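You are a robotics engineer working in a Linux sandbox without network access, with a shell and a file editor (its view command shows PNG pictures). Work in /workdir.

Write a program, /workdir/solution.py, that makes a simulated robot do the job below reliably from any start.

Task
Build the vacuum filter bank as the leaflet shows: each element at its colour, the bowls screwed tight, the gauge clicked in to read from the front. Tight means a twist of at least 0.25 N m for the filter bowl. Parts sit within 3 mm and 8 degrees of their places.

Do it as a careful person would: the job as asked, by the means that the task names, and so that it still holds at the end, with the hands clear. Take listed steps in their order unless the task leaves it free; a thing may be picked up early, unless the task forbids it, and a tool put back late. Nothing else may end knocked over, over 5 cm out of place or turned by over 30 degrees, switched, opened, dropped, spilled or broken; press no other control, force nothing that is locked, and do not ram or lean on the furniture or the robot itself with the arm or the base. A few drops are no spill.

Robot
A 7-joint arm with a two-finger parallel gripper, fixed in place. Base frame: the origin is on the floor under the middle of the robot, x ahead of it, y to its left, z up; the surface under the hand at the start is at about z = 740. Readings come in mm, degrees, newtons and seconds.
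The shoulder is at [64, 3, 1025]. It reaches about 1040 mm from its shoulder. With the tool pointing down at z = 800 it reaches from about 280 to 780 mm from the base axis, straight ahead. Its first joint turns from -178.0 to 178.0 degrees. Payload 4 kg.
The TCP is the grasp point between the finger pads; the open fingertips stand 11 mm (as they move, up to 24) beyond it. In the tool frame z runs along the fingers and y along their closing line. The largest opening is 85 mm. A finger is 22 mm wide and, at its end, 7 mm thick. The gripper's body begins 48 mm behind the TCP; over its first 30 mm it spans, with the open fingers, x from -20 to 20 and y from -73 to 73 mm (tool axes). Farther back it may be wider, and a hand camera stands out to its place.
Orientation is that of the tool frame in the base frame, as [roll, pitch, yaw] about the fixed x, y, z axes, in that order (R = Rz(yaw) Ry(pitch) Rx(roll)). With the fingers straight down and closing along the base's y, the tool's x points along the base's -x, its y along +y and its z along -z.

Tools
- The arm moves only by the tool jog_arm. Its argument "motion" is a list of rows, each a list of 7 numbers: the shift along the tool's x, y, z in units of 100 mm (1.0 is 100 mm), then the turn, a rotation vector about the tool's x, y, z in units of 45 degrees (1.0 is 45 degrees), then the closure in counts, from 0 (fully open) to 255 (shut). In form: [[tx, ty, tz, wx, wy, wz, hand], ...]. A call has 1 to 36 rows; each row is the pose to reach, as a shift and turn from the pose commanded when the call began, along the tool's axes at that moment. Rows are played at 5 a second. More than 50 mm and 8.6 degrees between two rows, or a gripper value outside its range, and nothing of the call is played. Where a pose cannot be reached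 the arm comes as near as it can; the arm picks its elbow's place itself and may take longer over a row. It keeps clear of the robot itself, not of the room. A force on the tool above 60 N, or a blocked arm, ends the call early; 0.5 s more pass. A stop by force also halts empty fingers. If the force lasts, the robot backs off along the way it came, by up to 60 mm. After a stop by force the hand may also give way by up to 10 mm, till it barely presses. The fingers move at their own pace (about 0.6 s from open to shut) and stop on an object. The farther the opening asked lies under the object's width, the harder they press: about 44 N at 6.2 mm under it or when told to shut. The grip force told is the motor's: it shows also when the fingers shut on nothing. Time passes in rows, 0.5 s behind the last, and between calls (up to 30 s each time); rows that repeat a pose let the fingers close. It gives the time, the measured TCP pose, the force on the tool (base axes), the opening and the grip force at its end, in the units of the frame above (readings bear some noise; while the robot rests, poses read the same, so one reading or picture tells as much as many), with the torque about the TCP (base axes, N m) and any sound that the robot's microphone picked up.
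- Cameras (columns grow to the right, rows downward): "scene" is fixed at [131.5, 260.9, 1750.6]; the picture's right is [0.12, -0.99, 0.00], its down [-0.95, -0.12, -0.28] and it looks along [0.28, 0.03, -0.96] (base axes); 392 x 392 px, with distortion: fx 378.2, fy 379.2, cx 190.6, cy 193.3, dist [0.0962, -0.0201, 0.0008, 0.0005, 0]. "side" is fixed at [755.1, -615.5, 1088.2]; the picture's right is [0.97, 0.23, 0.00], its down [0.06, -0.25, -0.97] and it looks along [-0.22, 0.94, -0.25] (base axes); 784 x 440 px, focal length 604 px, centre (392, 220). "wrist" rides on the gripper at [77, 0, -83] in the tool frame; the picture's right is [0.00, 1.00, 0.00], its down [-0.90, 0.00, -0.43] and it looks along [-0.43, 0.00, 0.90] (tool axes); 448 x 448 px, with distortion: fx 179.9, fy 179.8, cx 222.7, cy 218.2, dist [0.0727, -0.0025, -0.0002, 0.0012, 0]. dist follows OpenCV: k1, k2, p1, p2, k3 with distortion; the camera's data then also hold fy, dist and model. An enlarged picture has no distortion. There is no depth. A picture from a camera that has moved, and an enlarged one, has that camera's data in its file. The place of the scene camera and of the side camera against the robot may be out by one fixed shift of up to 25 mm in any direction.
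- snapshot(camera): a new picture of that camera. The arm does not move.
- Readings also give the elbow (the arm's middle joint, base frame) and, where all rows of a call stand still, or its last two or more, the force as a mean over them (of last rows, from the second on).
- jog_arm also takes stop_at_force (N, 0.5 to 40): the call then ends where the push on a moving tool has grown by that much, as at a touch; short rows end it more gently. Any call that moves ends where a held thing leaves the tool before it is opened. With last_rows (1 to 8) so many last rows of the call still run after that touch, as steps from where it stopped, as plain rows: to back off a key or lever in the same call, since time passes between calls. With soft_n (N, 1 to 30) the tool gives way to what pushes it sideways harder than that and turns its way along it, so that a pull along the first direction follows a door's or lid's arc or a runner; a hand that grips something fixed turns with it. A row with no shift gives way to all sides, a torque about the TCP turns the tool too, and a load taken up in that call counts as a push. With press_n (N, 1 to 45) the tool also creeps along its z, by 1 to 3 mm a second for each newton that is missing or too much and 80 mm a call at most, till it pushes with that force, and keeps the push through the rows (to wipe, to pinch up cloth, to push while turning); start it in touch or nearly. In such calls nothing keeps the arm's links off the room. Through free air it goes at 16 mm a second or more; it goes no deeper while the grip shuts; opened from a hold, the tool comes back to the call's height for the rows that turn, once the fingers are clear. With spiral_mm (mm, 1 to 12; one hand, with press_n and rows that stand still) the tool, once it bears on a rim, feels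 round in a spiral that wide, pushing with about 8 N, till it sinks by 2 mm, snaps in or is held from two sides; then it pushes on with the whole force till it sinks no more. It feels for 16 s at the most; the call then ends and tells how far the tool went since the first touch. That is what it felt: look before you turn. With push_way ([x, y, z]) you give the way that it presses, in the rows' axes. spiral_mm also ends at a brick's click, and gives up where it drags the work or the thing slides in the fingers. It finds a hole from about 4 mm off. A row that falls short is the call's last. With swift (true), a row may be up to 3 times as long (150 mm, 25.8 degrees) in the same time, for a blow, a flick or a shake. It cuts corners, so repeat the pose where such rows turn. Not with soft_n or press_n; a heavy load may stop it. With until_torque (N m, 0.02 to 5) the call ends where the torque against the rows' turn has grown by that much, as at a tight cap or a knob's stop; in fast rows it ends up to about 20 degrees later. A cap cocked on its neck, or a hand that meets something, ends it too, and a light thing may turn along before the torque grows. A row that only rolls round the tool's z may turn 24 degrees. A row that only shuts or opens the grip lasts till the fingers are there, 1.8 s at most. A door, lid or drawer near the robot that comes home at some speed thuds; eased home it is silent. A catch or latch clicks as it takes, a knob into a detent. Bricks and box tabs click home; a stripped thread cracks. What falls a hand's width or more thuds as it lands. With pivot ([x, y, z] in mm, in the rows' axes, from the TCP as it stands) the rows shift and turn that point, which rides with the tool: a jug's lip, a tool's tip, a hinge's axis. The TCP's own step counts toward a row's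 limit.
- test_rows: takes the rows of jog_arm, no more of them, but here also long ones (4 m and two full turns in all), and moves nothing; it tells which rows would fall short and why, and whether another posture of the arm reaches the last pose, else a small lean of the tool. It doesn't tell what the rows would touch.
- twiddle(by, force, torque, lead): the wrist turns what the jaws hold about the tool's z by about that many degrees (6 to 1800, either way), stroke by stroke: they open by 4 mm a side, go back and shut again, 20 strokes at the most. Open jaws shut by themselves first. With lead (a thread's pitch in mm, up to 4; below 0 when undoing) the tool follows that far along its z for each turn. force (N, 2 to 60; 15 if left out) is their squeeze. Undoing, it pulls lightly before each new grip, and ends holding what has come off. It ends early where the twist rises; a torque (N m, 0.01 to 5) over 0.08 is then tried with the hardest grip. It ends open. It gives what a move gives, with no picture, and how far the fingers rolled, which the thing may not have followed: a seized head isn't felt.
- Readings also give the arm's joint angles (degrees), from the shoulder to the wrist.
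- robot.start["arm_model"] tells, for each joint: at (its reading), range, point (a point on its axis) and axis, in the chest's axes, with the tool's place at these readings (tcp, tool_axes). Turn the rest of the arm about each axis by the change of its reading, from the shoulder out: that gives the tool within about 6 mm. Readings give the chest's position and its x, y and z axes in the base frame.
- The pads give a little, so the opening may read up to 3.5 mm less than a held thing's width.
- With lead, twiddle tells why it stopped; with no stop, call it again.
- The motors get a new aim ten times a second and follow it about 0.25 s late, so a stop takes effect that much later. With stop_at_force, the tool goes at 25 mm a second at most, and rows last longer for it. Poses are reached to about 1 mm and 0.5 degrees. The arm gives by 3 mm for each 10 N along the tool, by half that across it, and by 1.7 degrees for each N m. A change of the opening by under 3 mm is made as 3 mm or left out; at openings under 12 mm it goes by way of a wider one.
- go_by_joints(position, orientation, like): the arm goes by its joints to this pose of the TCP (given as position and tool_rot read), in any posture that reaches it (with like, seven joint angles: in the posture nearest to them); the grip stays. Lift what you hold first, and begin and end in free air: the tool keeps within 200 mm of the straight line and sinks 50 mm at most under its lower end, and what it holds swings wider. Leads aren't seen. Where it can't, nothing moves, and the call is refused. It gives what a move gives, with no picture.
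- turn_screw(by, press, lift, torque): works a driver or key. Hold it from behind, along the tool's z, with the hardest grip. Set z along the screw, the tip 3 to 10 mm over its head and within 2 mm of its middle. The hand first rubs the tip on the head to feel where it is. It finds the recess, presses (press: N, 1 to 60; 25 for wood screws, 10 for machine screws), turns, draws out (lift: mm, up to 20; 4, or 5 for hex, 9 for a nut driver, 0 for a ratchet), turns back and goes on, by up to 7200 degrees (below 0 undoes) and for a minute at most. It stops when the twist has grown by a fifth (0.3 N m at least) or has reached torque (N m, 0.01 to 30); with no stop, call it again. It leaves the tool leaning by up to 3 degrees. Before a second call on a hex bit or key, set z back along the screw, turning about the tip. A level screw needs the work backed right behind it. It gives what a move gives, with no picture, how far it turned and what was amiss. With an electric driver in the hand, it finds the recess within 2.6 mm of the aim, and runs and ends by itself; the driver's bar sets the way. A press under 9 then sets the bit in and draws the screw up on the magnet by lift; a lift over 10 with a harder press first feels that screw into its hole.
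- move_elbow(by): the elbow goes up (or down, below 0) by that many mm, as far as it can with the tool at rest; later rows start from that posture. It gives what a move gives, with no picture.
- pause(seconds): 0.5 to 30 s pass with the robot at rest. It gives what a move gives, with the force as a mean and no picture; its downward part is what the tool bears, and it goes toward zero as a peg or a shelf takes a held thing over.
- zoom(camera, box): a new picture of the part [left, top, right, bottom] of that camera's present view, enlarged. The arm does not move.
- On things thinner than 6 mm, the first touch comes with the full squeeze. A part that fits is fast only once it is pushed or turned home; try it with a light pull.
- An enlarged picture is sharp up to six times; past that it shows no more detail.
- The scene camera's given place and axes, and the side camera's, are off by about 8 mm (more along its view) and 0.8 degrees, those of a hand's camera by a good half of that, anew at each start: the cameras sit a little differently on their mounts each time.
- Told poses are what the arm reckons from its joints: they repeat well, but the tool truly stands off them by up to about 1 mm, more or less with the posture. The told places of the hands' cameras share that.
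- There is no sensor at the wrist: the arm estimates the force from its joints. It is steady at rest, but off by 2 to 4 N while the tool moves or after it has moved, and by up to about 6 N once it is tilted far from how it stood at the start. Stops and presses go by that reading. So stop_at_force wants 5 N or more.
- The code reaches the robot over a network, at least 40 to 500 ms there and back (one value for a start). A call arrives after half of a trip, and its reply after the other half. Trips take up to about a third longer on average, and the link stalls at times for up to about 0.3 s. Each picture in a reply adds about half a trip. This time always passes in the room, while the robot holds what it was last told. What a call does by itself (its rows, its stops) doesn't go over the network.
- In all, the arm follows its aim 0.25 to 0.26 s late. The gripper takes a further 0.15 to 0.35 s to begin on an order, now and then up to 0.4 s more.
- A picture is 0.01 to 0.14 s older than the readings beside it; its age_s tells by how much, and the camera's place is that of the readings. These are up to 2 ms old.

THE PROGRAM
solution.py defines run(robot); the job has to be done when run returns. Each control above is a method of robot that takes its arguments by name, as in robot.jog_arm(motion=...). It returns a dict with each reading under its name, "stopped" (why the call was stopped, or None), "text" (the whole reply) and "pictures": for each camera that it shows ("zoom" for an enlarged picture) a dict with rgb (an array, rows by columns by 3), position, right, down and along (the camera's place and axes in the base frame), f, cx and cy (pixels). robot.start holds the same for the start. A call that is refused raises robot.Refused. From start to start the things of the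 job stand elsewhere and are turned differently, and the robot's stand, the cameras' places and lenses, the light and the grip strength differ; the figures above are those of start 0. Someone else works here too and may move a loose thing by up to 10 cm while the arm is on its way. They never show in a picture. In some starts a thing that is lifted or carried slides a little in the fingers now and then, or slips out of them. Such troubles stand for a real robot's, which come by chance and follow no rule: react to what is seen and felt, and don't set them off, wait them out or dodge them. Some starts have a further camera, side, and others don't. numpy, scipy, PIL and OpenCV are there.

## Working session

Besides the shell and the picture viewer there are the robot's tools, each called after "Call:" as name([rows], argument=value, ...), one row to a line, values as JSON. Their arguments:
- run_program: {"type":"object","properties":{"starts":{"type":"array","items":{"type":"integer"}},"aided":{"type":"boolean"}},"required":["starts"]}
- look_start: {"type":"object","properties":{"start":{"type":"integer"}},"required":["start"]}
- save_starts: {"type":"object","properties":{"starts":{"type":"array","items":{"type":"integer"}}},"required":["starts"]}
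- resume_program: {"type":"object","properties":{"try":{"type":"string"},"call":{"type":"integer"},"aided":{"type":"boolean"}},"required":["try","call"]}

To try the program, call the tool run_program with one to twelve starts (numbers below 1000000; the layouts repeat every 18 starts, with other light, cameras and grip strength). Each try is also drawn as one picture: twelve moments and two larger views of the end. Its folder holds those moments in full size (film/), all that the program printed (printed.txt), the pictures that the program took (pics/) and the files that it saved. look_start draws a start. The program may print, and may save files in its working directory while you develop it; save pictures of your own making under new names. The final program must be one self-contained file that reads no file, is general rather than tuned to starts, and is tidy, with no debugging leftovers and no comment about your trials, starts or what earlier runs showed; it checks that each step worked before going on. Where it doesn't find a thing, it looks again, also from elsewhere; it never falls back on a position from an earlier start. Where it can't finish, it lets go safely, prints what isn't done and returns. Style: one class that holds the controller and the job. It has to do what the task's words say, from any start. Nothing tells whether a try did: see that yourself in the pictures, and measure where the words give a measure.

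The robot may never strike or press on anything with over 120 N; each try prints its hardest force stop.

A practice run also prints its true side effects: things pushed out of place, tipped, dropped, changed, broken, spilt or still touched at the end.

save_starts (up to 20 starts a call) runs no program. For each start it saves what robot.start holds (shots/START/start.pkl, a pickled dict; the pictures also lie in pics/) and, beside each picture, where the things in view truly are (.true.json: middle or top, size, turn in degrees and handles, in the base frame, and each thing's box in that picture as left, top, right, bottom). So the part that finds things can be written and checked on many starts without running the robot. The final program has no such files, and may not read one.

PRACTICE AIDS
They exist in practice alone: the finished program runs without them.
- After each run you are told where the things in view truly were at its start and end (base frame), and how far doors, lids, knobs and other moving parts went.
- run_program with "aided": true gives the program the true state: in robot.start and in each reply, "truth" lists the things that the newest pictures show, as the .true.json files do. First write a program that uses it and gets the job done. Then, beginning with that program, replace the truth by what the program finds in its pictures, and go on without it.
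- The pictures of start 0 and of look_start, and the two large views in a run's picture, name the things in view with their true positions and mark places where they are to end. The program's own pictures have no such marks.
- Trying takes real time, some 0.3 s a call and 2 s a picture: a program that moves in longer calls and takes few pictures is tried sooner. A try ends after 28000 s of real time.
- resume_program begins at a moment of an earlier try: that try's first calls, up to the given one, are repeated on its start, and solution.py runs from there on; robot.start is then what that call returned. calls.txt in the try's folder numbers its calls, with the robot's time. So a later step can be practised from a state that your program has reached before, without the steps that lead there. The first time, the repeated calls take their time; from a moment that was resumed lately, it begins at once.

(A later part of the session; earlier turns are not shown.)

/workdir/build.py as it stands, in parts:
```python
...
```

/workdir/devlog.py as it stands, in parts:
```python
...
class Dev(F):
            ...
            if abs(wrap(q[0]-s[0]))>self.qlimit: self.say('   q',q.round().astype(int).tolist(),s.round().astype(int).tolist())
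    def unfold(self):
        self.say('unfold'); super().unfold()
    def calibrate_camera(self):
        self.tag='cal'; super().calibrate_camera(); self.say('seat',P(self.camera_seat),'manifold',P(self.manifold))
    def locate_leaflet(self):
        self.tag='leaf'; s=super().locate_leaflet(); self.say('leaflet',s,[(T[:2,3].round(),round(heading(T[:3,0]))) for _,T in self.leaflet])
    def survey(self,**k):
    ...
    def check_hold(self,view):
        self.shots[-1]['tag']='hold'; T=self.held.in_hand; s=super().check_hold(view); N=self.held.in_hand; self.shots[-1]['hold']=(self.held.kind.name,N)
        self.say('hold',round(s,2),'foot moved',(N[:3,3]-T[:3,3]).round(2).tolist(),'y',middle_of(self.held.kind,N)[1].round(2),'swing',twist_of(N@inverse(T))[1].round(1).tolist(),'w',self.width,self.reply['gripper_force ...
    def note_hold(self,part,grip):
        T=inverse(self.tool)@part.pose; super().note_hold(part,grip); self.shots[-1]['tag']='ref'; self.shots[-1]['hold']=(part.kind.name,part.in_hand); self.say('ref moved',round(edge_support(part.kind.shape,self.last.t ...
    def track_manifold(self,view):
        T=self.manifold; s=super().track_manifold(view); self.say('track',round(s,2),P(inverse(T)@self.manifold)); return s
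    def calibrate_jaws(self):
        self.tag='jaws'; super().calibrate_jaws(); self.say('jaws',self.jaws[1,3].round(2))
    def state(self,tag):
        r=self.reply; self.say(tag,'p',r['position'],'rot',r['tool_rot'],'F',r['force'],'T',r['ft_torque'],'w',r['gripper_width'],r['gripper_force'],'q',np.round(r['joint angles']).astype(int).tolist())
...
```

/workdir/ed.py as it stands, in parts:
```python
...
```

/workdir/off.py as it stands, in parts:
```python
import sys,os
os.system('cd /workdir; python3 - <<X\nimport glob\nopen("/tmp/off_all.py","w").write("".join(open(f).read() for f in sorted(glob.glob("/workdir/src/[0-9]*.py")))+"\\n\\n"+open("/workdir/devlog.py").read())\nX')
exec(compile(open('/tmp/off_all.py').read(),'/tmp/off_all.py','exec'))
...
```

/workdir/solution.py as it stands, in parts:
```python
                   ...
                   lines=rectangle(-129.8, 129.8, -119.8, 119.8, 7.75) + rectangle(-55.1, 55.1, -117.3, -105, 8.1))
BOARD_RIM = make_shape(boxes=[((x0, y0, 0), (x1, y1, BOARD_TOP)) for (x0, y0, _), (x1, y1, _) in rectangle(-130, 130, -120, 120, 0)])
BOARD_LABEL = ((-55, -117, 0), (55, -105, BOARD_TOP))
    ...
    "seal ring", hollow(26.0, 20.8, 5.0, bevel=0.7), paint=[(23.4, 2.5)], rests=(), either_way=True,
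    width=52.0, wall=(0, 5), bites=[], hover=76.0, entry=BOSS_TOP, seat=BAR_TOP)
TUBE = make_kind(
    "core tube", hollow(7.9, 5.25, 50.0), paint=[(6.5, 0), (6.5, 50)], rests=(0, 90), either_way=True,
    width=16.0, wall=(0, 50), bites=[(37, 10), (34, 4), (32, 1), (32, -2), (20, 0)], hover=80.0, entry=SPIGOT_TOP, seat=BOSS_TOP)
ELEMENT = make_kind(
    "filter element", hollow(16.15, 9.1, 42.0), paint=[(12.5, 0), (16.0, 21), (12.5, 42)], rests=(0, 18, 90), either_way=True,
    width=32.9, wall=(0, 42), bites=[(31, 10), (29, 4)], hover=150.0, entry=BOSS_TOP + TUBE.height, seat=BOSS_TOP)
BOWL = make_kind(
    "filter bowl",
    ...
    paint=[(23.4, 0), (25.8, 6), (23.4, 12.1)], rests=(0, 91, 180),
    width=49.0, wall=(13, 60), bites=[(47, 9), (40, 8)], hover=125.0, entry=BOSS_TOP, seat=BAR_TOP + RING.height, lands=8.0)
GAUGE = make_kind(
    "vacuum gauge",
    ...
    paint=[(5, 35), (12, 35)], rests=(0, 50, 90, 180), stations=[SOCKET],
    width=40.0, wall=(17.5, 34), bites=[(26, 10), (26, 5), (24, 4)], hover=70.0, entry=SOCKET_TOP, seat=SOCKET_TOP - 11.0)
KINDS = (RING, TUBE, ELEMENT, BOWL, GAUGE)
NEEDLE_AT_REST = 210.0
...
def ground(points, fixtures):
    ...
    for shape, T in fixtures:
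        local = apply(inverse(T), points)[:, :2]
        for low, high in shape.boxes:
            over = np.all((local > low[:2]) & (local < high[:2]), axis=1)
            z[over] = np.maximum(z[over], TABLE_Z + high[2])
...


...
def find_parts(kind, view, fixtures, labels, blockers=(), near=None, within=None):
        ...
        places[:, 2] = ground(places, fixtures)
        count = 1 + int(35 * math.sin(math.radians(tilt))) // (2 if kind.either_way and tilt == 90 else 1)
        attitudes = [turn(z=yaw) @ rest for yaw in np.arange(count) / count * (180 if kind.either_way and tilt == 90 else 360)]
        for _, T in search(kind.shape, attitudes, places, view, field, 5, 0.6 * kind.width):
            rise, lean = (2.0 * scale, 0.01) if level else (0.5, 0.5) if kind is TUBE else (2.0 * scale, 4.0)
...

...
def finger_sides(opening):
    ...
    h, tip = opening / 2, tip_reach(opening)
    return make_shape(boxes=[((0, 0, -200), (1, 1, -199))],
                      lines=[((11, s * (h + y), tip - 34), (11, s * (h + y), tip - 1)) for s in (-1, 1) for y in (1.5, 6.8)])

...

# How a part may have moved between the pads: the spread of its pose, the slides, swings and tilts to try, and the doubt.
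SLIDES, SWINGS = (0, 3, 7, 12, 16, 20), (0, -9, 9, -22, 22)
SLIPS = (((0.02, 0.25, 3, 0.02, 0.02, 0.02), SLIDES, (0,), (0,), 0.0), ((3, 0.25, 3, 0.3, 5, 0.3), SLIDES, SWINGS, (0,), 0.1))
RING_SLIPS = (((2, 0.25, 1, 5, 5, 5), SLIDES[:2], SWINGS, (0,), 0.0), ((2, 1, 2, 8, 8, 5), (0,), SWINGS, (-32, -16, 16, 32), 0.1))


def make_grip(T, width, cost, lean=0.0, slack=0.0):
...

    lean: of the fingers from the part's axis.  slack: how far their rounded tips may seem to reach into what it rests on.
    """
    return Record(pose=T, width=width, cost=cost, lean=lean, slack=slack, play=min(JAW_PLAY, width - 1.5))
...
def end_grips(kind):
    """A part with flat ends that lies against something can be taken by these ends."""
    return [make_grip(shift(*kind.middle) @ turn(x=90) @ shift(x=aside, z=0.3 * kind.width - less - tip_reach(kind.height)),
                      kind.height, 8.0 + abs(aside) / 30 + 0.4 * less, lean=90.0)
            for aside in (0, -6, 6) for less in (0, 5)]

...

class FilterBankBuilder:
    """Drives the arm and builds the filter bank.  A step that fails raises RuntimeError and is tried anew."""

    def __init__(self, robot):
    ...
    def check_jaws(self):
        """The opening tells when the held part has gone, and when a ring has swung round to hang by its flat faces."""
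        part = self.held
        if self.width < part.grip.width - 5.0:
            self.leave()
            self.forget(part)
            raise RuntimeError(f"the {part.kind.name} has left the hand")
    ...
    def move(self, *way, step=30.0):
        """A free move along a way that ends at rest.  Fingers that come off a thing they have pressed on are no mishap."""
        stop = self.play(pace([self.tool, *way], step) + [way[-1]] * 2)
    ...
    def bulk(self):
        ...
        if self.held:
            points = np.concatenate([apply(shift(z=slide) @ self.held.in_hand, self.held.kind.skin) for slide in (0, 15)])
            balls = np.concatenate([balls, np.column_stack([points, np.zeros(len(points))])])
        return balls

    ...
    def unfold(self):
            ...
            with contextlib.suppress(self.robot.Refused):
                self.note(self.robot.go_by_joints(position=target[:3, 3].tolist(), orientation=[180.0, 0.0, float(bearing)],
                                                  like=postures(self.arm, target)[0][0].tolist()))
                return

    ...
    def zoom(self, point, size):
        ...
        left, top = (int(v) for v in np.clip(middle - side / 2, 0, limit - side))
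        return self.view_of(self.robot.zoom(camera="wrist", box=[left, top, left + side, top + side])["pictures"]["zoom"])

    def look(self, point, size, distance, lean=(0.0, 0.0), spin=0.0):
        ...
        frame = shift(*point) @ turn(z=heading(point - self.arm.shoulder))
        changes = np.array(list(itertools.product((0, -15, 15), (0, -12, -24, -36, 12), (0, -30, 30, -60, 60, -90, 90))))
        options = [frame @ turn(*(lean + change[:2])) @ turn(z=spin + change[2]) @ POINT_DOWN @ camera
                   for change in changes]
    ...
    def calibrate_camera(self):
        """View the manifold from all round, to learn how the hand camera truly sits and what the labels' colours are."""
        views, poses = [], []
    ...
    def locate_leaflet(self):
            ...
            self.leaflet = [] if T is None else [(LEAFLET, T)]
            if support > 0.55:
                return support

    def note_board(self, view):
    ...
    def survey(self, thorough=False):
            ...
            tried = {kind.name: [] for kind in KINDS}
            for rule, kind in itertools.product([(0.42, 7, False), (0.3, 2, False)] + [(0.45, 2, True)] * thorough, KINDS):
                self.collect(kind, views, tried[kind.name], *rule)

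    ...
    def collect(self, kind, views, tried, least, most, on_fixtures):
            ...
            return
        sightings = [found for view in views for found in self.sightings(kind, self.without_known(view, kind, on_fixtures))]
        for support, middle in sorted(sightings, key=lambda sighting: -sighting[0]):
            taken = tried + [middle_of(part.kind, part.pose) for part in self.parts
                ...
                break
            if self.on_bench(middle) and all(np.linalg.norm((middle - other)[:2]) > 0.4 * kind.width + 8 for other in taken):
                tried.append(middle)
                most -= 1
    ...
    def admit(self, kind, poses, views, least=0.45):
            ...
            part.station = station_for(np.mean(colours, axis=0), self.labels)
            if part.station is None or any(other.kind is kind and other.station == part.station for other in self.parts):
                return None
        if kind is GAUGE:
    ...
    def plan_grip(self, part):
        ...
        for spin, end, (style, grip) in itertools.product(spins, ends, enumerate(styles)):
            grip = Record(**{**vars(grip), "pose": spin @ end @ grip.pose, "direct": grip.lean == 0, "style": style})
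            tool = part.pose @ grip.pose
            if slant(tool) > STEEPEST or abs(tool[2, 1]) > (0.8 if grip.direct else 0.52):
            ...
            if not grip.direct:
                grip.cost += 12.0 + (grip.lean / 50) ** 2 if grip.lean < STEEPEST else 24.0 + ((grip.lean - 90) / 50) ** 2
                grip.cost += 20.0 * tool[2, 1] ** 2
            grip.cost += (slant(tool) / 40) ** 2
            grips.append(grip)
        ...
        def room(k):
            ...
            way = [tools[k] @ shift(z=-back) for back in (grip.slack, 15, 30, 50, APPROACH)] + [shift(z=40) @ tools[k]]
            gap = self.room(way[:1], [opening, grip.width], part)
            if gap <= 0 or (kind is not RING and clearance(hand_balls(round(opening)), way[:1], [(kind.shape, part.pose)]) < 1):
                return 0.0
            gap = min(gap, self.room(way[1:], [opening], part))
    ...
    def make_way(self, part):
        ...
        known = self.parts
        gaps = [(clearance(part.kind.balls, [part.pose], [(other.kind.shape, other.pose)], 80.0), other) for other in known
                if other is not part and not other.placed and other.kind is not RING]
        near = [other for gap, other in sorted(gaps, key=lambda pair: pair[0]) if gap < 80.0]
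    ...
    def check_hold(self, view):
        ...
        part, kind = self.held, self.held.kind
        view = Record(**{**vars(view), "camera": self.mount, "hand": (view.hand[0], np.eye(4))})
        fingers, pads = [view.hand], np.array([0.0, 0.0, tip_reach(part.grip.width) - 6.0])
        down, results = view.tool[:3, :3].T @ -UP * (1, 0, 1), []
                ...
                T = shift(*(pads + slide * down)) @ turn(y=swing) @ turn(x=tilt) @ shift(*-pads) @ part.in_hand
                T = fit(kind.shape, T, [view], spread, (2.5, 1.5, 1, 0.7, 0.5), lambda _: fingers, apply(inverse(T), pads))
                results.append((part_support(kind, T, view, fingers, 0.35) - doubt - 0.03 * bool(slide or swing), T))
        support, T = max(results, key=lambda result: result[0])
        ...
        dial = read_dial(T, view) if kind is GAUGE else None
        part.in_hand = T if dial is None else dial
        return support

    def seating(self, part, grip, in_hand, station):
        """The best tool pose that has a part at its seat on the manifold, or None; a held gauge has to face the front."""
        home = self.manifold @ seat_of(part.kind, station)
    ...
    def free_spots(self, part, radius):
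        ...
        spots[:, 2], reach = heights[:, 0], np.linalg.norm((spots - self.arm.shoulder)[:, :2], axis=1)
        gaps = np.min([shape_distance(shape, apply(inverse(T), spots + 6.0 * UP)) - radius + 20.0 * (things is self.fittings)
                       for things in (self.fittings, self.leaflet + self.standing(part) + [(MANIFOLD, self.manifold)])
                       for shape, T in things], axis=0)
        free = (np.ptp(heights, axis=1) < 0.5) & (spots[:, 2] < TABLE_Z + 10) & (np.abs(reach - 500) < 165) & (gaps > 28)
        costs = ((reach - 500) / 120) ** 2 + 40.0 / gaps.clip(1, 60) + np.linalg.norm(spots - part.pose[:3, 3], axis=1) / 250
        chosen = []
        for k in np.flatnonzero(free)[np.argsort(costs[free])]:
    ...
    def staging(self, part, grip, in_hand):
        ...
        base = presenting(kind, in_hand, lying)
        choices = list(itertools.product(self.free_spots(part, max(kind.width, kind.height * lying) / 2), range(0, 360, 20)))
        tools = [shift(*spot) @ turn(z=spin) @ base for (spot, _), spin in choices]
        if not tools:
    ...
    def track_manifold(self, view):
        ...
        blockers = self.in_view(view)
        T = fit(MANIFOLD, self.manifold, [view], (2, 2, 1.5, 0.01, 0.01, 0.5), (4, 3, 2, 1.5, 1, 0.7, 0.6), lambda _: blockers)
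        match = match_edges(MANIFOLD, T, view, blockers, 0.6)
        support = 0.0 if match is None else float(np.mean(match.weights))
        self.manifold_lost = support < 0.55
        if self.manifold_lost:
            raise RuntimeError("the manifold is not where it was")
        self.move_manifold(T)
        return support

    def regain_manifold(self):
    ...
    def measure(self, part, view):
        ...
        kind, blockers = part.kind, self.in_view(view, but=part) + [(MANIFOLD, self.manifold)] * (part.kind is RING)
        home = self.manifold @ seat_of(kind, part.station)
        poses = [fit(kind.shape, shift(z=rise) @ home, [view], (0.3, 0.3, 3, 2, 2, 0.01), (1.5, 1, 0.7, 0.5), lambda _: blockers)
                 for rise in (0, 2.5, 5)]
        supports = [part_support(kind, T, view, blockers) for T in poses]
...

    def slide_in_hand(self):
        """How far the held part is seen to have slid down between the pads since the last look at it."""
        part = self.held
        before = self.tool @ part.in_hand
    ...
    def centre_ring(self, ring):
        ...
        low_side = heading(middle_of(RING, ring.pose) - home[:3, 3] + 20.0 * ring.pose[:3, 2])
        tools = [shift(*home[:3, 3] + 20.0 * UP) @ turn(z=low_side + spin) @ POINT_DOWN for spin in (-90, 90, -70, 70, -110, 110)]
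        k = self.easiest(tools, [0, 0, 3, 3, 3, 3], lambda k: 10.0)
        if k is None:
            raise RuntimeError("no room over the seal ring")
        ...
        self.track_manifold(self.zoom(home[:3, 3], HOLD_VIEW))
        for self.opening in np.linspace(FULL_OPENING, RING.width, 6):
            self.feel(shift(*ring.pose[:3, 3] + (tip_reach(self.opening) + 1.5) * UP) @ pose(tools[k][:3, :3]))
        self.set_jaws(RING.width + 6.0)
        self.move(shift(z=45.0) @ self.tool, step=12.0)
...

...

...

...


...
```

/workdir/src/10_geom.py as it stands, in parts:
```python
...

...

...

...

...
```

```bash
cd /workdir && cat src/30_edges.py; sed -n 200,275p src/50_find.py
```

```text
# ---------------------------------------------------------------- shapes and their edges

def circle_points(x, y, radius, z, count):
    a = np.linspace(0, 2 * np.pi, count, endpoint=False) + 0.03
    return np.stack([x + radius * np.cos(a), y + radius * np.sin(a), np.full_like(a, z)], 1)


def box_points(low, high, spacing):
    grid = np.stack(np.meshgrid(*(np.linspace(a, b, 1 + math.ceil(abs(b - a) / spacing)) for a, b in zip(low, high))), -1)
    grid = grid.reshape(-1, 3)
    return grid[(np.isclose(grid, low) | np.isclose(grid, high)).any(1)]


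def rectangle(x0, x1, y0, y1, z):
    corners = [(x0, y0, z), (x1, y0, z), (x1, y1, z), (x0, y1, z)]
    return list(zip(corners, corners[1:] + corners[:1]))


def make_shape(cylinders=(), circles=(), boxes=(), lines=(), glass=(), dome=None, bore=0.0):
    """A rigid shape, by what shows in pictures.

    cylinders and glass (which hides nothing): (x, y, radius, bottom, top), upright.
    circles: (x, y, radius, z).  boxes: (low corner, high corner).  lines: (from, to).
    dome: a rounded shoulder round the z axis (radius, z and size of the rounding).
    bore: the radius of a hole along the z axis that can be seen through.
    """
    points, tangents = [np.zeros((0, 3))], [np.zeros((0, 3))]
    for x, y, r, z in circles:
        points.append(circle_points(x, y, r, z, 24 if r < 7.3 else 36 if r < 14 else 56))
        tangents.append(np.cross(UP, points[-1] - (x, y, z)) / r)
    for start, end in lines:
        start, end = np.array(start, float), np.array(end, float)
        length = np.linalg.norm(end - start)
        f = np.linspace(0.08, 0.92, 6 if length < 32 else 14 if length < 130 else 30)[:, None]
        points.append(start + f * (end - start))
        tangents.append(np.tile(unit(end - start), (len(f), 1)))
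    cylinders, glass = (np.array(c, float).reshape(-1, 5) for c in (cylinders, glass))
    boxes = np.array(boxes, float).reshape(-1, 2, 3)
    corners = np.concatenate([boxes.reshape(-1, 3)] + [[(x - r, y - r, bottom), (x + r, y + r, top)]
                                                       for x, y, r, bottom, top in (*cylinders, *glass)])
    return Record(points=np.concatenate(points), tangents=np.concatenate(tangents), cylinders=cylinders, glass=glass,
                  boxes=boxes, dome=dome, bore=bore, bounds=np.array([corners.min(0), corners.max(0)]))


def hidden_by(shape, points, eye, grow=-0.3):
    """Which points have the shape between them and the eye (all in the shape's frame)."""
    ray = eye - points
    ray = np.where(np.abs(ray) < 1e-9, 1e-9, ray)
    hidden = np.zeros(len(points), bool)
    for x, y, r, bottom, top in shape.cylinders:
        a, b = (bottom - grow - points[:, 2]) / ray[:, 2], (top + grow - points[:, 2]) / ray[:, 2]
        enter, leave = np.maximum(np.minimum(a, b), 0.0), np.minimum(np.maximum(a, b), 1.0)
        flat = points[:, :2] - (x, y)
        nearest = -(flat * ray[:, :2]).sum(1) / (ray[:, :2] ** 2).sum(1)
        passed = np.stack([np.minimum(np.maximum(nearest, enter), leave), enter, leave])
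        radii = np.linalg.norm(flat + passed[..., None] * ray[:, :2], axis=2)
        hidden |= (enter < leave) & (radii[0] < r + grow) & (radii.max(0) > shape.bore - grow)
    for low, high in shape.boxes:
        a, b = (low - grow - points) / ray, (high + grow - points) / ray
        hidden |= np.maximum(np.minimum(a, b).max(1), 0.0) < np.minimum(np.maximum(a, b).min(1), 1.0)
    return hidden


def outline(shape, eye):
    """The shape's edge points and tangents, with its silhouettes, and which of them the eye sees."""
    points, tangents = [shape.points], [shape.tangents]
    for x, y, r, bottom, top in np.concatenate([shape.cylinders, shape.glass]):
        if top - bottom < 8.5:
            continue
        to_eye = eye[:2] - (x, y)
        distance = np.linalg.norm(to_eye)
        z = np.linspace(bottom + 1.5, top - 1.5, 5 if top - bottom < 25 else 14)
        for side in (-1, 1):
            a = math.atan2(to_eye[1], to_eye[0]) + side * math.acos(min(1.0, r / max(distance, 1e-6)))
            reach = r if distance > r + 0.1 * abs(eye[2]) else 0.0
            points.append(np.stack([np.full_like(z, x + reach * math.cos(a)),
                                    np.full_like(z, y + reach * math.sin(a)), z], 1))
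            tangents.append(np.tile(UP if reach else 0 * UP, (len(z), 1)))
    if shape.dome:
        r, z, size = shape.dome
        out = circle_points(0, 0, 1, 0, 56)
        to_eye = eye - (r + size / 2) * out - (z + size / 2) * UP
        slope = np.arctan(-(to_eye * out).sum(1) / np.where(to_eye[:, 2] == 0, 1e-9, to_eye[:, 2]))[:, None]
        points.append((r + size * np.cos(slope)) * out + (z + size * np.sin(slope)) * UP)
        tangents.append(np.cross(UP, out) * (slope > 0))
    points, tangents = np.concatenate(points), np.concatenate(tangents)
    return points, tangents, tangents.any(1) & ~hidden_by(shape, points, eye)


def unhidden(view, points, blockers):
    """Which base-frame points lie in the picture with none of the blockers (shape, pose) before them."""
    pixels = project(view, points)
    seen = inside(view, pixels) & (sample(view.open, pixels) > 0.5)
    for shape, T in blockers:
        back = inverse(T)
        seen[seen] = ~hidden_by(shape, apply(back, points[seen]), apply(back, view.camera[:3, 3]), grow=0.3)
    return seen


def visible_edges(shape, T, view, blockers=()):
    """Base-frame points and tangents of a placed shape's edges that show in a view, and their share."""
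    points, tangents, seen = outline(shape, apply(inverse(T), view.camera[:3, 3]))
    points, tangents = apply(T, points[seen]), tangents[seen] @ T[:3, :3].T
    seen = unhidden(view, points, blockers)
    return points[seen], tangents[seen], seen.mean() if len(seen) else 0.0


def pixels_per_mm(view, points):
    return view.focal[0] / np.linalg.norm(points - view.camera[:3, 3], axis=-1)


def edge_normals(view, points, tangents):
    """Pixels of base-frame edge points and the edges' normals in the picture."""
    pixels = project(view, points)
    along = unit(project(view, points + 0.2 * tangents) - pixels)
    return pixels, np.stack([-along[:, 1], along[:, 0]], 1)


def nearest_edges(view, pixels, normals, reach):
    """Search along each normal, up to reach pixels, for an edge that runs the same way.

    Gives the offsets of the edges found and a weight for each, from 0 to 1.
    """
    steps = np.arange(-math.ceil(reach) - 1, math.ceil(reach) + 1.1, 0.5)
    along = np.stack([normals[:, 1], -normals[:, 0]], 1)
    grid = (pixels[:, None, None] + steps[None, :, None, None] * normals[:, None, None]
            + np.array([-1.5, 0.0, 1.5])[None, None, :, None] * along[:, None, None])
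    gx, gy = sample(view.gx, grid).mean(2), sample(view.gy, grid).mean(2)
    across = np.linalg.norm(gx * normals[:, None, :1] + gy * normals[:, None, 1:], axis=2)
    askew = np.linalg.norm(gx * along[:, None, :1] + gy * along[:, None, 1:], axis=2)
    left, mid, right = across[:, :-2], across[:, 1:-1], across[:, 2:]
    quality = mid ** 2 / (mid ** 2 + 8 * askew[:, 1:-1] ** 2 + view.faint ** 2)
    merit = np.where((mid >= left) & (mid > right), quality * mid ** 0.3, 0.0)
    merit *= np.exp(-0.5 * (steps[1:-1] / (0.7 * reach)) ** 2)
    at = np.arange(len(pixels)), merit.argmax(1)
    bend = np.minimum(left[at] - 2 * mid[at] + right[at], -1e-6)
    offsets = steps[1:-1][at[1]] + 0.25 * np.clip((left[at] - right[at]) / bend, -1, 1)
    return offsets, np.where(merit[at] > 0, quality[at], 0.0)


def match_edges(shape, T, view, blockers, reach):
    """Pair a placed shape's edge points with edges of the picture up to reach mm away."""
    points, tangents, share = visible_edges(shape, T, view, blockers)
    if len(points) < 4:
        return None
    pixels, normals = edge_normals(view, points, tangents)
    scale = pixels_per_mm(view, points)
    offsets, weights = nearest_edges(view, pixels, normals, float(np.clip(reach * scale.mean(), 2.0, 40.0)))
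    return Record(view=view, points=points, normals=normals, found=pixels + offsets[:, None] * normals,
                  offsets=offsets, weights=weights, scale=scale, share=share)


def misfit(match, points, camera=None):
    """Distances (mm) of points from the picture's edges that they were paired with."""
    return ((project(match.view, points, camera) - match.found) * match.normals).sum(1) / match.scale


def robust_step(residuals, weights, spread, offset, width):
    """One robust Gauss-Newton step for residuals(step), with a prior of that spread on offset + step."""
    r = residuals(np.zeros(len(spread)))
    J = np.stack([(residuals(step) - r) / 0.01 for step in 0.01 * np.eye(len(spread))], 1)
    prior, step = 1.0 / np.square(spread), np.zeros(len(spread))
    for soft in (2.0 * width, width, width):
        w = weights / (1 + ((r + J @ step) / soft) ** 2) / max(0.6, width) ** 2
        step = -np.linalg.solve(J.T @ (J * w[:, None]) + np.diag(prior), J.T @ (w * r) + prior * offset)
    return step


def fit(shape, T, views, spread, reaches, blockers=lambda view: (), pivot=(0.0, 0.0, 0.0)):
    """Move a pose till the shape's edges lie on those of the views.

    spread: how far it may be off, as x, y, z (mm) and turns about these axes (degrees) through pivot.
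    """
    middle = apply(T, pivot)

    def mover(v):
        return shift(*(middle + v[:3])) @ turn(*v[3:]) @ shift(*-middle)

    state = np.zeros(6)
    for reach in reaches:
        matches = [match_edges(shape, mover(state) @ T, view, blockers(view), reach) for view in views]
        matches = [match for match in matches if match]
        if not matches:
            break
        undo = inverse(mover(state))

        def residuals(step):
            change = mover(state + step) @ undo
            return np.concatenate([misfit(match, apply(change, match.points)) for match in matches])

        width = max(0.3 * reach, 0.4 / matches[0].scale.mean())
        state = state + robust_step(residuals, np.concatenate([m.weights for m in matches]), spread, state, width)
    return mover(state) @ T


def edge_support(shape, T, view, blockers=(), tolerance=0.6):
    """How well the picture bears out a placed shape's edges, from 0 to 1.

    Edges of every direction have to be there, and a good share of the shape has to be in view.
    """
    match = match_edges(shape, T, view, blockers, 1.5 * tolerance)
    if match is None:
        return 0.0
    borne = match.weights * np.exp(-0.5 * (match.offsets / np.maximum(tolerance * match.scale, 1.1)) ** 2)
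    by_direction = np.linalg.solve(match.normals.T @ match.normals + np.eye(2), (match.normals.T * borne) @ match.normals)
    return float((borne.mean() + np.linalg.eigvals(by_direction).real.min()) / 2 * min(1.0, match.share / 0.6))


def blanked(view, things):
    """A copy of a view in which the places of these shapes are left out."""
    free = view.open.copy()
    for shape, T in things:
        pieces = [box_points(low, high, 40.0) for low, high in shape.boxes]
        pieces += [np.concatenate([circle_points(x, y, r, z, 16) for z in (bottom, top)])
                   for x, y, r, bottom, top in (*shape.cylinders, *shape.glass)]
        for points in (apply(T, piece) for piece in pieces):
            points = points[apply(inverse(view.camera), points)[:, 2] > 20.0]
            if len(points):
                hull = cv2.convexHull(project(view, points).round().astype(np.int32))
                cv2.fillConvexPoly(free, hull, 0.0)
                cv2.polylines(free, [hull], True, 0.0, int(min(3 + 2 * pixels_per_mm(view, points.mean(0)), 15)))
    return Record(**{**vars(view), "open": free})


def direction_map(view, blur):
    """Per pixel, the direction of the edge there as a unit vector of the doubled angle; nil where flat."""
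    xx, yy, xy = ((a * b).sum(2) for a, b in ((view.gx, view.gx), (view.gy, view.gy), (view.gx, view.gy)))
    field = np.dstack([xx - yy, 2 * xy]) * (view.open / (xx + yy + (1.5 * view.faint) ** 2))[..., None]
    field = cv2.GaussianBlur(field, (0, 0), blur)
    return np.pad((field[..., 0] + 1j * field[..., 1]).astype(np.complex64), 1)


def search(shape, attitudes, places, view, field, count, apart):
    """Try the shape in each attitude (a pose) at each place; gives the best poses that are apart."""
    if not len(places):
        return []
    eye, axes = view.camera[:3, 3], view.camera[:3, :3]
    cell = 0.22 * np.linalg.norm(places.mean(0) - eye)
    cells = np.unique(np.floor((places[:, :2] - places[:, :2].min(0)) / cell), axis=0, return_inverse=True)[1].ravel()
    scores = np.zeros((len(attitudes), len(places)), np.float32)
    for members in (np.flatnonzero(cells == k) for k in range(cells.max() + 1)):
        middle = places[members].mean(0)
        moves = ((places[members] - middle) @ axes).astype(np.float32)[:, None]
        for k, attitude in enumerate(attitudes):
            T = shift(*middle) @ attitude
            points, tangents, seen = outline(shape, apply(inverse(T), eye))
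            chosen = np.flatnonzero(seen)[::1 + seen.sum() // 100]
            points = apply(T, points[chosen])
            normals = edge_normals(view, points, tangents[chosen] @ T[:3, :3].T)[1]
            v = ((points - eye) @ axes).astype(np.float32) + moves
            depth = np.maximum(v[..., 2], 1.0)
            column, row = (np.clip(v[..., i] / depth * float(view.focal[i]) + float(view.centre[i] + 1.5),
                                   0, int(view.size[i]) + 1).astype(np.int32) for i in (0, 1))
            wanted = ((normals[:, 0] - 1j * normals[:, 1]) ** 2).astype(np.complex64)
            main = (wanted * wanted.sum().conjugate()).real > 0
            halves = np.stack([wanted * half / max(half.sum(), 8) for half in (main, ~main)], 1).astype(np.complex64)
            borne = (field.take(row * field.shape[1] + column) @ halves).real
            scores[k, members] = borne.mean(1) + borne.min(1)
    found, turns = [], np.array([a[:3, :3] for a in attitudes])
    for _ in range(count):
        k, at = np.unravel_index(scores.argmax(), scores.shape)
        if scores[k, at] <= 0:
            break
        found.append((float(scores[k, at]), shift(*places[at]) @ attitudes[k]))
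        alike = np.einsum("nij,ij->n", turns, turns[k]) > 1 + 2 * math.cos(math.radians(35))
        scores[np.ix_(alike, np.linalg.norm(places - places[at], axis=1) < apart)] = 0
    return found
        blurred = [(view, cv2.GaussianBlur(red, (0, 0), (1.2 + 0.25 * step) * scale)) for view, red, scale in reds]
        scores = np.array([np.mean([sample(red, project(view, centres[:, None] + apply(attitude, wall))).mean(1)
                                    for view, red in blurred], axis=0) for attitude in attitudes])
        k, at = np.unravel_index(scores.argmax(), scores.shape)
        centre, attitude, across, heights = centres[at], attitudes[k], np.arange(-2, 3), np.arange(-3, 4)
        attitudes = [attitude @ turn(step * x, step * y) for x in range(-3, 4) for y in range(-3, 4)]
    return shift(*centre) @ attitude @ shift(*-RING.middle), float(scores.max())


def at_true_height(kind, T, views, blockers):
    """A pose seen in the first view, slid along its line of sight to where the views bear it out best."""
    sight = views[0].camera[:3, 3] - middle_of(kind, T)
    poses = [shift(*(rise * sight / sight[2])) @ T for rise in range(-12, 50, 2)]
    return max(poses, key=lambda P: sum(part_support(kind, P, view, blockers(view), 1.0) for view in views))


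def shifted_to_fit(kind, T, view, blockers, offsets=((0.0, 0.0),)):
    """A part's pose slid over the table, from each of some offsets, to fit one view: the best support and its pose."""
    spread = (2, 2, 0.02, 0.02, 0.02, 0.02 if abs(T[2, 2]) > 0.99 else 2)
    poses = [fit(kind.shape, shift(*offset) @ T, [view], spread, (2, 1.5, 1, 0.7, 0.6), blockers, kind.middle)
             for offset in offsets]
    return max(((part_support(kind, P, view, blockers(view)), P) for P in poses), key=lambda result: result[0])


def at_rest(kind, T):
    """A pose turned about the part's middle to stand upright or to lie level; None if it is far from both."""
    axis, middle = T[:3, 2], middle_of(kind, T)
    goal = UP if axis[2] > 0.7 else unit(axis * (1, 1, 0))
    if angle_between(axis, goal) > 15.0 or not (goal is UP or kind in (TUBE, ELEMENT)):
        return None
    return shift(*middle) @ turn(*unit(np.cross(axis, goal)) * angle_between(axis, goal)) @ shift(*-middle) @ T


def settle(kind, T, views, blockers):
    """A part's pose fitted to close views, and its support; one that fits as well at rest is taken to be so."""
    def support(P):
        return float(np.mean([part_support(kind, P, view, blockers(view)) for view in views]))

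    def lowest(P):
        return apply(P, kind.skin)[:, 2].min() - TABLE_Z

    def refit(P, rise):
        spread = (2, 2, rise, 0.001, 0.001, 0.001 if P[2, 2] > 0.7 else 4.0)
        return fit(kind.shape, P, views, spread, (2, 1.5, 1, 0.7, 0.6), blockers, kind.middle)

    free = fit(kind.shape, T, views, (5, 5, 8, 12, 12, 12), (3, 2, 1.5, 1, 0.7, 0.6), blockers, kind.middle)
    if kind.either_way and free[2, 2] < 0:
        free = free @ kind.other_way
    choices = [(0.0, free)]
    for P in [refit(P, 3.0) for P in (at_rest(kind, free), at_rest(kind, T)) if P is not None]:
        true = angle_between(P[:3, 2], free[:3, 2]) < 2.5
        gap = min((level - lowest(P) for level in (0.0, BOARD_TOP, STAND_TOP)), key=abs)
        bonus, resting = 0.02 + 0.05 * true, 0.3 if true and abs(gap) < 2.3 and kind is not GAUGE else 0.06
        choices += [(bonus + resting, refit(shift(z=gap) @ P, 0.001))] + [(bonus, P)] * int(abs(gap) > 1.8)
    T = max(choices, key=lambda choice: choice[0] + support(choice[1]) - (lowest(choice[1]) < -1.5))[1]
    return T, float(np.mean([shifted_to_fit(kind, T, view, blockers)[0] for view in views]))


def read_dial(T, view):
    """The gauge's pose with its -y toward the dial's foot, going by the red needle; None if that does not show."""
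    angles = np.radians(np.arange(0, 360, 1.0))[:, None]
    radii = np.linspace(5, 12, 15)
    points = apply(T, np.stack([radii * np.cos(angles), radii * np.sin(angles), 0 * angles * radii + GAUGE.height], -1))
    if angle_between(T[:3, 2], view.camera[:3, 3] - T[:3, 3]) > 65 or not unhidden(view, points[:, -1], [view.hand]).all():
        return None
    redness = tint(colour_at(view, points) + 10.0)[..., 0].mean(1)
    redness -= np.median(redness)
    if redness.max() < 0.15:
        return None
    weights = np.maximum(redness - 0.5 * redness.max(), 0.0)
    return T @ turn(z=math.degrees(np.angle(weights @ np.exp(1j * angles[:, 0]))) - NEEDLE_AT_REST)
```

```bash
cd /workdir && cp -r src /tmp/src_pre_tidy && cat > /tmp/e3.py <<'EOF'
exec(open('/workdir/ed.py').read())
s=open('src/10_geom.py').read()
open('src/10_geom.py','w').write('''"""Builds the vacuum filter bank: seal rings, core tubes, filter elements, bowls and gauge, in the leaflet's order.

Things are found by fitting the edges of their known shapes to the hand camera's pictures.  Each part is measured
in the jaws, lined up by sight, put in by touch and checked; one that goes astray is looked for and fetched anew.
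"""
'''+s)
sub('10','''def heading(v):''','''def tilting(a, b):
    """The least rotation that takes direction a to direction b."""
    return turn(*unit(np.cross(a, b)) * angle_between(a, b))


def heading(v):''')
sub('10','''

# ---------------------------------------------------------------- poses (4 x 4, mm)
''','''

def altered(record, **fields):
    """A copy of a record with some fields changed."""
    return Record(**{**vars(record), **fields})


# ---------------------------------------------------------------- poses (4 x 4, mm)
''')
sub('30','''    grid = np.stack(np.meshgrid(*(np.linspace(a, b, 1 + math.ceil(abs(b - a) / spacing)) for a, b in zip(low, high))), -1)
    grid = grid.reshape(-1, 3)
''','''    marks = [np.linspace(a, b, 1 + math.ceil(abs(b - a) / spacing)) for a, b in zip(low, high)]
    grid = np.stack(np.meshgrid(*marks), -1).reshape(-1, 3)
''')
sub('30','''    by_direction = np.linalg.solve(match.normals.T @ match.normals + np.eye(2), (match.normals.T * borne) @ match.normals)
''','''    normals = match.normals
    by_direction = np.linalg.solve(normals.T @ normals + np.eye(2), (normals.T * borne) @ normals)
''')
sub('30','''Record(**{**vars(view), "open": free})''','''altered(view, open=free)''')
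sub('40','''BOARD_RIM = make_shape(boxes=[((x0, y0, 0), (x1, y1, BOARD_TOP)) for (x0, y0, _), (x1, y1, _) in rectangle(-130, 130, -120, 120, 0)])''',
'''BOARD_RIM = make_shape(boxes=[(start, (*end[:2], BOARD_TOP)) for start, end in rectangle(-130, 130, -120, 120, 0)])''')
sub('45','''    width=16.0, wall=(0, 50), bites=[(37, 10), (34, 4), (32, 1), (32, -2), (20, 0)], hover=80.0, entry=SPIGOT_TOP, seat=BOSS_TOP)''',
'''    width=16.0, wall=(0, 50), bites=[(37, 10), (34, 4), (32, 1), (32, -2), (20, 0)],
    hover=80.0, entry=SPIGOT_TOP, seat=BOSS_TOP)''')
sub('45','''    "filter element", hollow(16.15, 9.1, 42.0), paint=[(12.5, 0), (16.0, 21), (12.5, 42)], rests=(0, 18, 90), either_way=True,
    width=32.9, wall=(0, 42), bites=[(31, 10), (29, 4)], hover=150.0, entry=BOSS_TOP + TUBE.height, seat=BOSS_TOP)''',
'''    "filter element", hollow(16.15, 9.1, 42.0), paint=[(12.5, 0), (16.0, 21), (12.5, 42)], rests=(0, 18, 90),
    either_way=True, width=32.9, wall=(0, 42), bites=[(31, 10), (29, 4)],
    hover=150.0, entry=BOSS_TOP + TUBE.height, seat=BOSS_TOP)''')
sub('45','''bites=[(47, 9), (40, 8)], hover=125.0,''','''bites=[(47, 9), (40, 8)],
    hover=125.0,''')
sub('45','''(24, 4)], hover=70.0,''','''(24, 4)],
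    hover=70.0,''')
sub('45','''wall=(0, 5), bites=[], hover=76.0,''','''wall=(0, 5), bites=[],
    hover=76.0,''')
sub('50','''        count = 1 + int(35 * math.sin(math.radians(tilt))) // (2 if kind.either_way and tilt == 90 else 1)
        attitudes = [turn(z=yaw) @ rest for yaw in np.arange(count) / count * (180 if kind.either_way and tilt == 90 else 360)]
''','''        symmetry = 2 if kind.either_way and tilt == 90 else 1
        count = 1 + int(35 * math.sin(math.radians(tilt))) // symmetry
        attitudes = [turn(z=yaw) @ rest for yaw in np.linspace(0, 360 / symmetry, count, endpoint=False)]
''')
sub('50','''    if angle_between(T[:3, 2], view.camera[:3, 3] - T[:3, 3]) > 65 or not unhidden(view, points[:, -1], [view.hand]).all():
''','''    aslant = angle_between(T[:3, 2], view.camera[:3, 3] - T[:3, 3]) > 65
    if aslant or not unhidden(view, points[:, -1], [view.hand]).all():
''')
sub('50','''turn(*unit(np.cross(axis, goal)) * angle_between(axis, goal))''','''tilting(axis, goal)''')
sub('65','''turn(*unit(np.cross(axis, goal)) * angle_between(axis, goal))''','''tilting(axis, goal)''')
sub('60','''    return make_shape(boxes=[((0, 0, -200), (1, 1, -199))],
                      lines=[((11, s * (h + y), tip - 34), (11, s * (h + y), tip - 1)) for s in (-1, 1) for y in (1.5, 6.8)])''',
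'''    lines = [((11, s * (h + y), tip - 34), (11, s * (h + y), tip - 1)) for s in (-1, 1) for y in (1.5, 6.8)]
    return make_shape(boxes=[((0, 0, -200), (1, 1, -199))], lines=lines)''')
sub('60','''        local = apply(inverse(T), points)
        near = np.all(np.abs(local - shape.bounds.mean(0)) - radii[:, None] < np.ptp(shape.bounds, axis=0) / 2 + least, 1)
''','''        local, half = apply(inverse(T), points), np.ptp(shape.bounds, axis=0) / 2
        near = np.all(np.abs(local - shape.bounds.mean(0)) - radii[:, None] < half + least, axis=1)
''')
sub('65','''# How a part may have moved between the pads: the spread of its pose, the slides, swings and tilts to try, and the doubt.''',
'''# How a part may have moved between the pads: its pose's spread, the slides, swings and tilts to try, and the doubt.''')
sub('65','''(0,), (0,), 0.0), ((3, 0.25, 3,''','''(0,), (0,), 0.0),
         ((3, 0.25, 3,''')
sub('65','''SWINGS, (0,), 0.0), ((2, 1, 2,''','''SWINGS, (0,), 0.0),
              ((2, 1, 2,''')
sub('65','''    lean: of the fingers from the part's axis.  slack:''','''    lean: of the fingers from the part's axis.
    slack:''')
sub('65','''    return [make_grip(shift(*kind.middle) @ turn(x=90) @ shift(x=aside, z=0.3 * kind.width - less - tip_reach(kind.height)),
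                      kind.height, 8.0 + abs(aside) / 30 + 0.4 * less, lean=90.0)
''','''    across = shift(*kind.middle) @ turn(x=90) @ shift(z=0.3 * kind.width - tip_reach(kind.height))
    return [make_grip(across @ shift(x=aside, z=-less), kind.height, 8.0 + abs(aside) / 30 + 0.4 * less, lean=90.0)
''')
sub('70','''"""A free move along a way that ends at rest.  Fingers that come off a thing they have pressed on are no mishap."""''',
'''"""A free move along a way, ending at rest.  Fingers that come off a thing they pressed on are no mishap."""''')
sub('70','''            points = np.concatenate([apply(shift(z=slide) @ self.held.in_hand, self.held.kind.skin) for slide in (0, 15)])
            balls = np.concatenate([balls, np.column_stack([points, np.zeros(len(points))])])
''','''            points = apply(self.held.in_hand, self.held.kind.skin)
            points = np.concatenate([points, points + (0.0, 0.0, 15.0)])
            balls = np.concatenate([balls, np.column_stack([points, np.zeros(len(points))])])
''')
sub('70','''    def unfold(self):
        """Rise, and bring the arm into its easiest posture with the hand camera on the far side."""
        self.play(pace([self.tool, within_reach(self.arm, shift(z=max(SAFE_Z - self.tool[2, 3], 1.0)) @ self.tool)], 35.0))
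''','''    def risen(self, z):
        """The tool's pose taken up to at least that height, and drawn in if the arm is too short for it."""
        return within_reach(self.arm, shift(z=max(z - self.tool[2, 3], 1.0)) @ self.tool)

    def unfold(self):
        """Rise, and bring the arm into its easiest posture with the hand camera on the far side."""
        self.play(pace([self.tool, self.risen(SAFE_Z)], 35.0))
''')
sub('70','''                self.note(self.robot.go_by_joints(position=target[:3, 3].tolist(), orientation=[180.0, 0.0, float(bearing)],
''','''                self.note(self.robot.go_by_joints(position=target[:3, 3].tolist(),
                                                  orientation=[180.0, 0.0, float(bearing)],
''')
sub('70','''        return self.view_of(self.robot.zoom(camera="wrist", box=[left, top, left + side, top + side])["pictures"]["zoom"])
''','''        reply = self.robot.zoom(camera="wrist", box=[left, top, left + side, top + side])
        return self.view_of(reply["pictures"]["zoom"])
''')
sub('70','''        changes = np.array(list(itertools.product((0, -15, 15), (0, -12, -24, -36, 12), (0, -30, 30, -60, 60, -90, 90))))
''','''        spins = (0, -30, 30, -60, 60, -90, 90)
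        changes = np.array(list(itertools.product((0, -15, 15), (0, -12, -24, -36, 12), spins)))
''')
sub('75','''to learn how the hand camera truly sits and what the labels' colours are.''','''to learn how the hand camera truly sits and the labels' colours.''')
sub('75','''            for rule, kind in itertools.product([(0.42, 7, False), (0.3, 2, False)] + [(0.45, 2, True)] * thorough, KINDS):
''','''            for rule, kind in itertools.product(SEARCH_RULES if thorough else SEARCH_RULES[:-1], KINDS):
''')
sub('70','''

class FilterBankBuilder:''','''# For each pass over a survey's views: the least support, the most close looks, and whether fixed things are searched.
SEARCH_RULES = ((0.42, 7, False), (0.3, 2, False), (0.45, 2, True))


class FilterBankBuilder:''')
sub('75','''        sightings = [found for view in views for found in self.sightings(kind, self.without_known(view, kind, on_fixtures))]
''','''        views = [self.without_known(view, kind, on_fixtures) for view in views]
        sightings = [found for view in views for found in self.sightings(kind, view)]
''')
sub('75','''            if self.on_bench(middle) and all(np.linalg.norm((middle - other)[:2]) > 0.4 * kind.width + 8 for other in taken):
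''','''            new = all(np.linalg.norm((middle - other)[:2]) > 0.4 * kind.width + 8 for other in taken)
            if new and self.on_bench(middle):
''')
sub('75','''            if part.station is None or any(other.kind is kind and other.station == part.station for other in self.parts):
''','''            if part.station in [None] + [other.station for other in self.parts if other.kind is kind]:
''')
sub('75','''            if support > 0.55:
                return support
''','''            if support > 0.55:
                return
''')
sub('80','''            grip = Record(**{**vars(grip), "pose": spin @ end @ grip.pose, "direct": grip.lean == 0, "style": style})
''','''            grip = altered(grip, pose=spin @ end @ grip.pose, direct=grip.lean == 0, style=style)
''')
sub('80','''                grip.cost += 12.0 + (grip.lean / 50) ** 2 if grip.lean < STEEPEST else 24.0 + ((grip.lean - 90) / 50) ** 2
                grip.cost += 20.0 * tool[2, 1] ** 2
''','''                regrips, best_lean = (1, 0.0) if grip.lean < STEEPEST else (2, 90.0)
                grip.cost += 12.0 * regrips + ((grip.lean - best_lean) / 50) ** 2 + 20.0 * tool[2, 1] ** 2
''')
sub('80','''            gap = self.room(way[:1], [opening, grip.width], part)
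            if gap <= 0 or (kind is not RING and clearance(hand_balls(round(opening)), way[:1], [(kind.shape, part.pose)]) < 1):
''','''            gap, hand = self.room(way[:1], [opening, grip.width], part), hand_balls(round(opening))
            if gap <= 0 or (kind is not RING and clearance(hand, way[:1], [(kind.shape, part.pose)]) < 1):
''')
sub('80','''        gaps = [(clearance(part.kind.balls, [part.pose], [(other.kind.shape, other.pose)], 80.0), other) for other in known
                if other is not part''','''        gaps = [(clearance(part.kind.balls, [part.pose], [(other.kind.shape, other.pose)], 80.0), other)
                for other in known if other is not part''')
sub('80','''        view = Record(**{**vars(view), "camera": self.mount, "hand": (view.hand[0], np.eye(4))})
''','''        view = altered(view, camera=self.mount, hand=(view.hand[0], np.eye(4)))
''')
sub('80','''                T = fit(kind.shape, T, [view], spread, (2.5, 1.5, 1, 0.7, 0.5), lambda _: fingers, apply(inverse(T), pads))
''','''                pivot = apply(inverse(T), pads)
                T = fit(kind.shape, T, [view], spread, (2.5, 1.5, 1, 0.7, 0.5), lambda _: fingers, pivot)
''')
sub('80','''        part.in_hand = T if dial is None else dial
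        return support
''','''        part.in_hand = T if dial is None else dial
''')
sub('80','''"""The best tool pose that has a part at its seat on the manifold, or None; a held gauge has to face the front."""''',
'''"""The best tool pose that has a part at its seat, or None; a held gauge has to face the front."""''')
sub('80','''        gaps = np.min([shape_distance(shape, apply(inverse(T), spots + 6.0 * UP)) - radius + 20.0 * (things is self.fittings)
                       for things in (self.fittings, self.leaflet + self.standing(part) + [(MANIFOLD, self.manifold)])
                       for shape, T in things], axis=0)
        free = (np.ptp(heights, axis=1) < 0.5) & (spots[:, 2] < TABLE_Z + 10) & (np.abs(reach - 500) < 165) & (gaps > 28)
        costs = ((reach - 500) / 120) ** 2 + 40.0 / gaps.clip(1, 60) + np.linalg.norm(spots - part.pose[:3, 3], axis=1) / 250
''','''        tall = self.leaflet + self.standing(part) + [(MANIFOLD, self.manifold)]
        gaps = np.min([shape_distance(shape, apply(inverse(T), spots + 6.0 * UP)) - radius + allowance
                       for things, allowance in ((self.fittings, 20.0), (tall, 0.0)) for shape, T in things], axis=0)
        level = (np.ptp(heights, axis=1) < 0.5) & (spots[:, 2] < TABLE_Z + 10)
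        free = level & (np.abs(reach - 500) < 165) & (gaps > 28)
        detours = np.linalg.norm(spots - part.pose[:3, 3], axis=1)
        costs = ((reach - 500) / 120) ** 2 + 40.0 / gaps.clip(1, 60) + detours / 250
''')
sub('80','''        choices = list(itertools.product(self.free_spots(part, max(kind.width, kind.height * lying) / 2), range(0, 360, 20)))
''','''        spots = self.free_spots(part, max(kind.width, kind.height * lying) / 2)
        choices = list(itertools.product(spots, range(0, 360, 20)))
''')
sub('85','''        T = fit(MANIFOLD, self.manifold, [view], (2, 2, 1.5, 0.01, 0.01, 0.5), (4, 3, 2, 1.5, 1, 0.7, 0.6), lambda _: blockers)
        match = match_edges(MANIFOLD, T, view, blockers, 0.6)
        support = 0.0 if match is None else float(np.mean(match.weights))
        self.manifold_lost = support < 0.55
''','''        spread = (2, 2, 1.5, 0.01, 0.01, 0.5)
        T = fit(MANIFOLD, self.manifold, [view], spread, (4, 3, 2, 1.5, 1, 0.7, 0.6), lambda _: blockers)
        match = match_edges(MANIFOLD, T, view, blockers, 0.6)
        self.manifold_lost = match is None or np.mean(match.weights) < 0.55
''')
sub('85','''        self.move_manifold(T)
        return support
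''','''        self.move_manifold(T)
''')
sub('85','''        home = self.manifold @ seat_of(kind, part.station)
        poses = [fit(kind.shape, shift(z=rise) @ home, [view], (0.3, 0.3, 3, 2, 2, 0.01), (1.5, 1, 0.7, 0.5), lambda _: blockers)
''','''        home, spread = self.manifold @ seat_of(kind, part.station), (0.3, 0.3, 3, 2, 2, 0.01)
        poses = [fit(kind.shape, shift(z=rise) @ home, [view], spread, (1.5, 1, 0.7, 0.5), lambda _: blockers)
''')
sub('85','''        tools = [shift(*home[:3, 3] + 20.0 * UP) @ turn(z=low_side + spin) @ POINT_DOWN for spin in (-90, 90, -70, 70, -110, 110)]
''','''        tools = [shift(*home[:3, 3] + 20.0 * UP) @ turn(z=low_side + spin) @ POINT_DOWN
                 for spin in (-90, 90, -70, 70, -110, 110)]
''')
sub('85','''        for self.opening in np.linspace(FULL_OPENING, RING.width, 6):
            self.feel(shift(*ring.pose[:3, 3] + (tip_reach(self.opening) + 1.5) * UP) @ pose(tools[k][:3, :3]))
''','''        for opening in np.linspace(FULL_OPENING, RING.width, 6):
            self.opening = opening
            self.feel(shift(*ring.pose[:3, 3] + (tip_reach(opening) + 1.5) * UP) @ pose(tools[k][:3, :3]))
''')
sub('85','''        if part.kind in (TUBE, ELEMENT):
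            return self.inspect(part) or self.verify(part)
        return (self.secure_ring if part.kind is RING else self.secure_bowl if part.kind is BOWL else self.secure_gauge)(part)
''','''        if part.kind is RING:
            return self.secure_ring(part)
        if part.kind is BOWL:
            return self.secure_bowl(part)
        if part.kind is GAUGE:
            return self.secure_gauge(part)
        return self.inspect(part) or self.verify(part)
''')
sub('90','''        return next((part for part in self.parts if part.placed and part.kind is kind and part.station == station), None)
''','''        """The part of that kind that has been placed at a station, or None."""
        placed = [part for part in self.parts if part.placed and part.kind is kind and part.station == station]
        return placed[0] if placed else None
''')
sub('90','''        return sorted((part for part in self.parts if not part.placed and part.kind is kind and part.station in (None, station)),
''','''        loose = [part for part in self.parts if not part.placed and part.kind is kind]
        return sorted((part for part in loose if part.station in (None, station)),
''')
sub('90','''        part = self.held
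        if part and (part.mishaps > 1 or not part.grip.direct or not any(part is p for p in self.candidates(kind, station))):
            self.set_down()
''','''        suits = any(self.held is part for part in self.candidates(kind, station))
        if self.held and not (suits and self.held.grip.direct and self.held.mishaps < 2):
            self.set_down()
''')
sub('90','''        for step in (self.unfold, self.locate_manifold, self.calibrate_camera, self.calibrate_jaws, self.locate_leaflet):
            if not self.persist(step, tries=3):
                return self.open_seats()
''','''        steps = (self.unfold, self.locate_manifold, self.calibrate_camera, self.calibrate_jaws, self.locate_leaflet)
        if not all(self.persist(step, tries=3) for step in steps):
            return self.open_seats()
''')
sub('90','''        self.persist(lambda: self.move(within_reach(self.arm, shift(z=max(SAFE_Z - 100.0 - self.tool[2, 3], 1.0)) @ self.tool)))
''','''        self.persist(self.move, self.risen(SAFE_Z - 100.0))
''')
sub('90','''within_reach(self.arm, shift(z=rise) @ self.tool)], 12.0))''','''self.risen(self.tool[2, 3] + rise)], 12.0))''')
# dev log
sub('devlog.py',"s=super().locate_leaflet(); self.say('leaflet',s,","super().locate_leaflet(); self.say('leaflet',")
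sub('devlog.py',"s=super().check_hold(view); N=self.held.in_hand;","super().check_hold(view); N=self.held.in_hand; s=part_support(self.held.kind,view.tool@N,view,[view.hand],.35);")
sub('devlog.py',"self.width,self.reply['gripper_force']); return s\n    def note_hold","self.width,self.reply['gripper_force'])\n    def note_hold")
sub('devlog.py',"s=super().track_manifold(view); self.say('track',round(s,2),P(inverse(T)@self.manifold)); return s","super().track_manifold(view); s=np.mean(match_edges(MANIFOLD,self.manifold,view,self.in_view(view),.6).weights); self.say('track',round(s,2),P(inverse(T)@self.manifold))")
sub('devlog.py',"    def state(self,tag):","    def slide_in_hand(self):\n        r=super().slide_in_hand(); self.say('slide_in_hand',round(r,1)); return r\n    def state(self,tag):")
EOF
python3 /tmp/e3.py && awk 'length>120{print FILENAME":"FNR": "$0}' src/*.py; python3 build.py && python3 -m pyflakes solution.py 2>&1 | head; grep -n "Record(\*\*" solution.py; python3 -c "import solution"
```

```text
2154 lines
python3.13: No module named pyflakes
22:    return Record(**{**vars(record), **fields})
```

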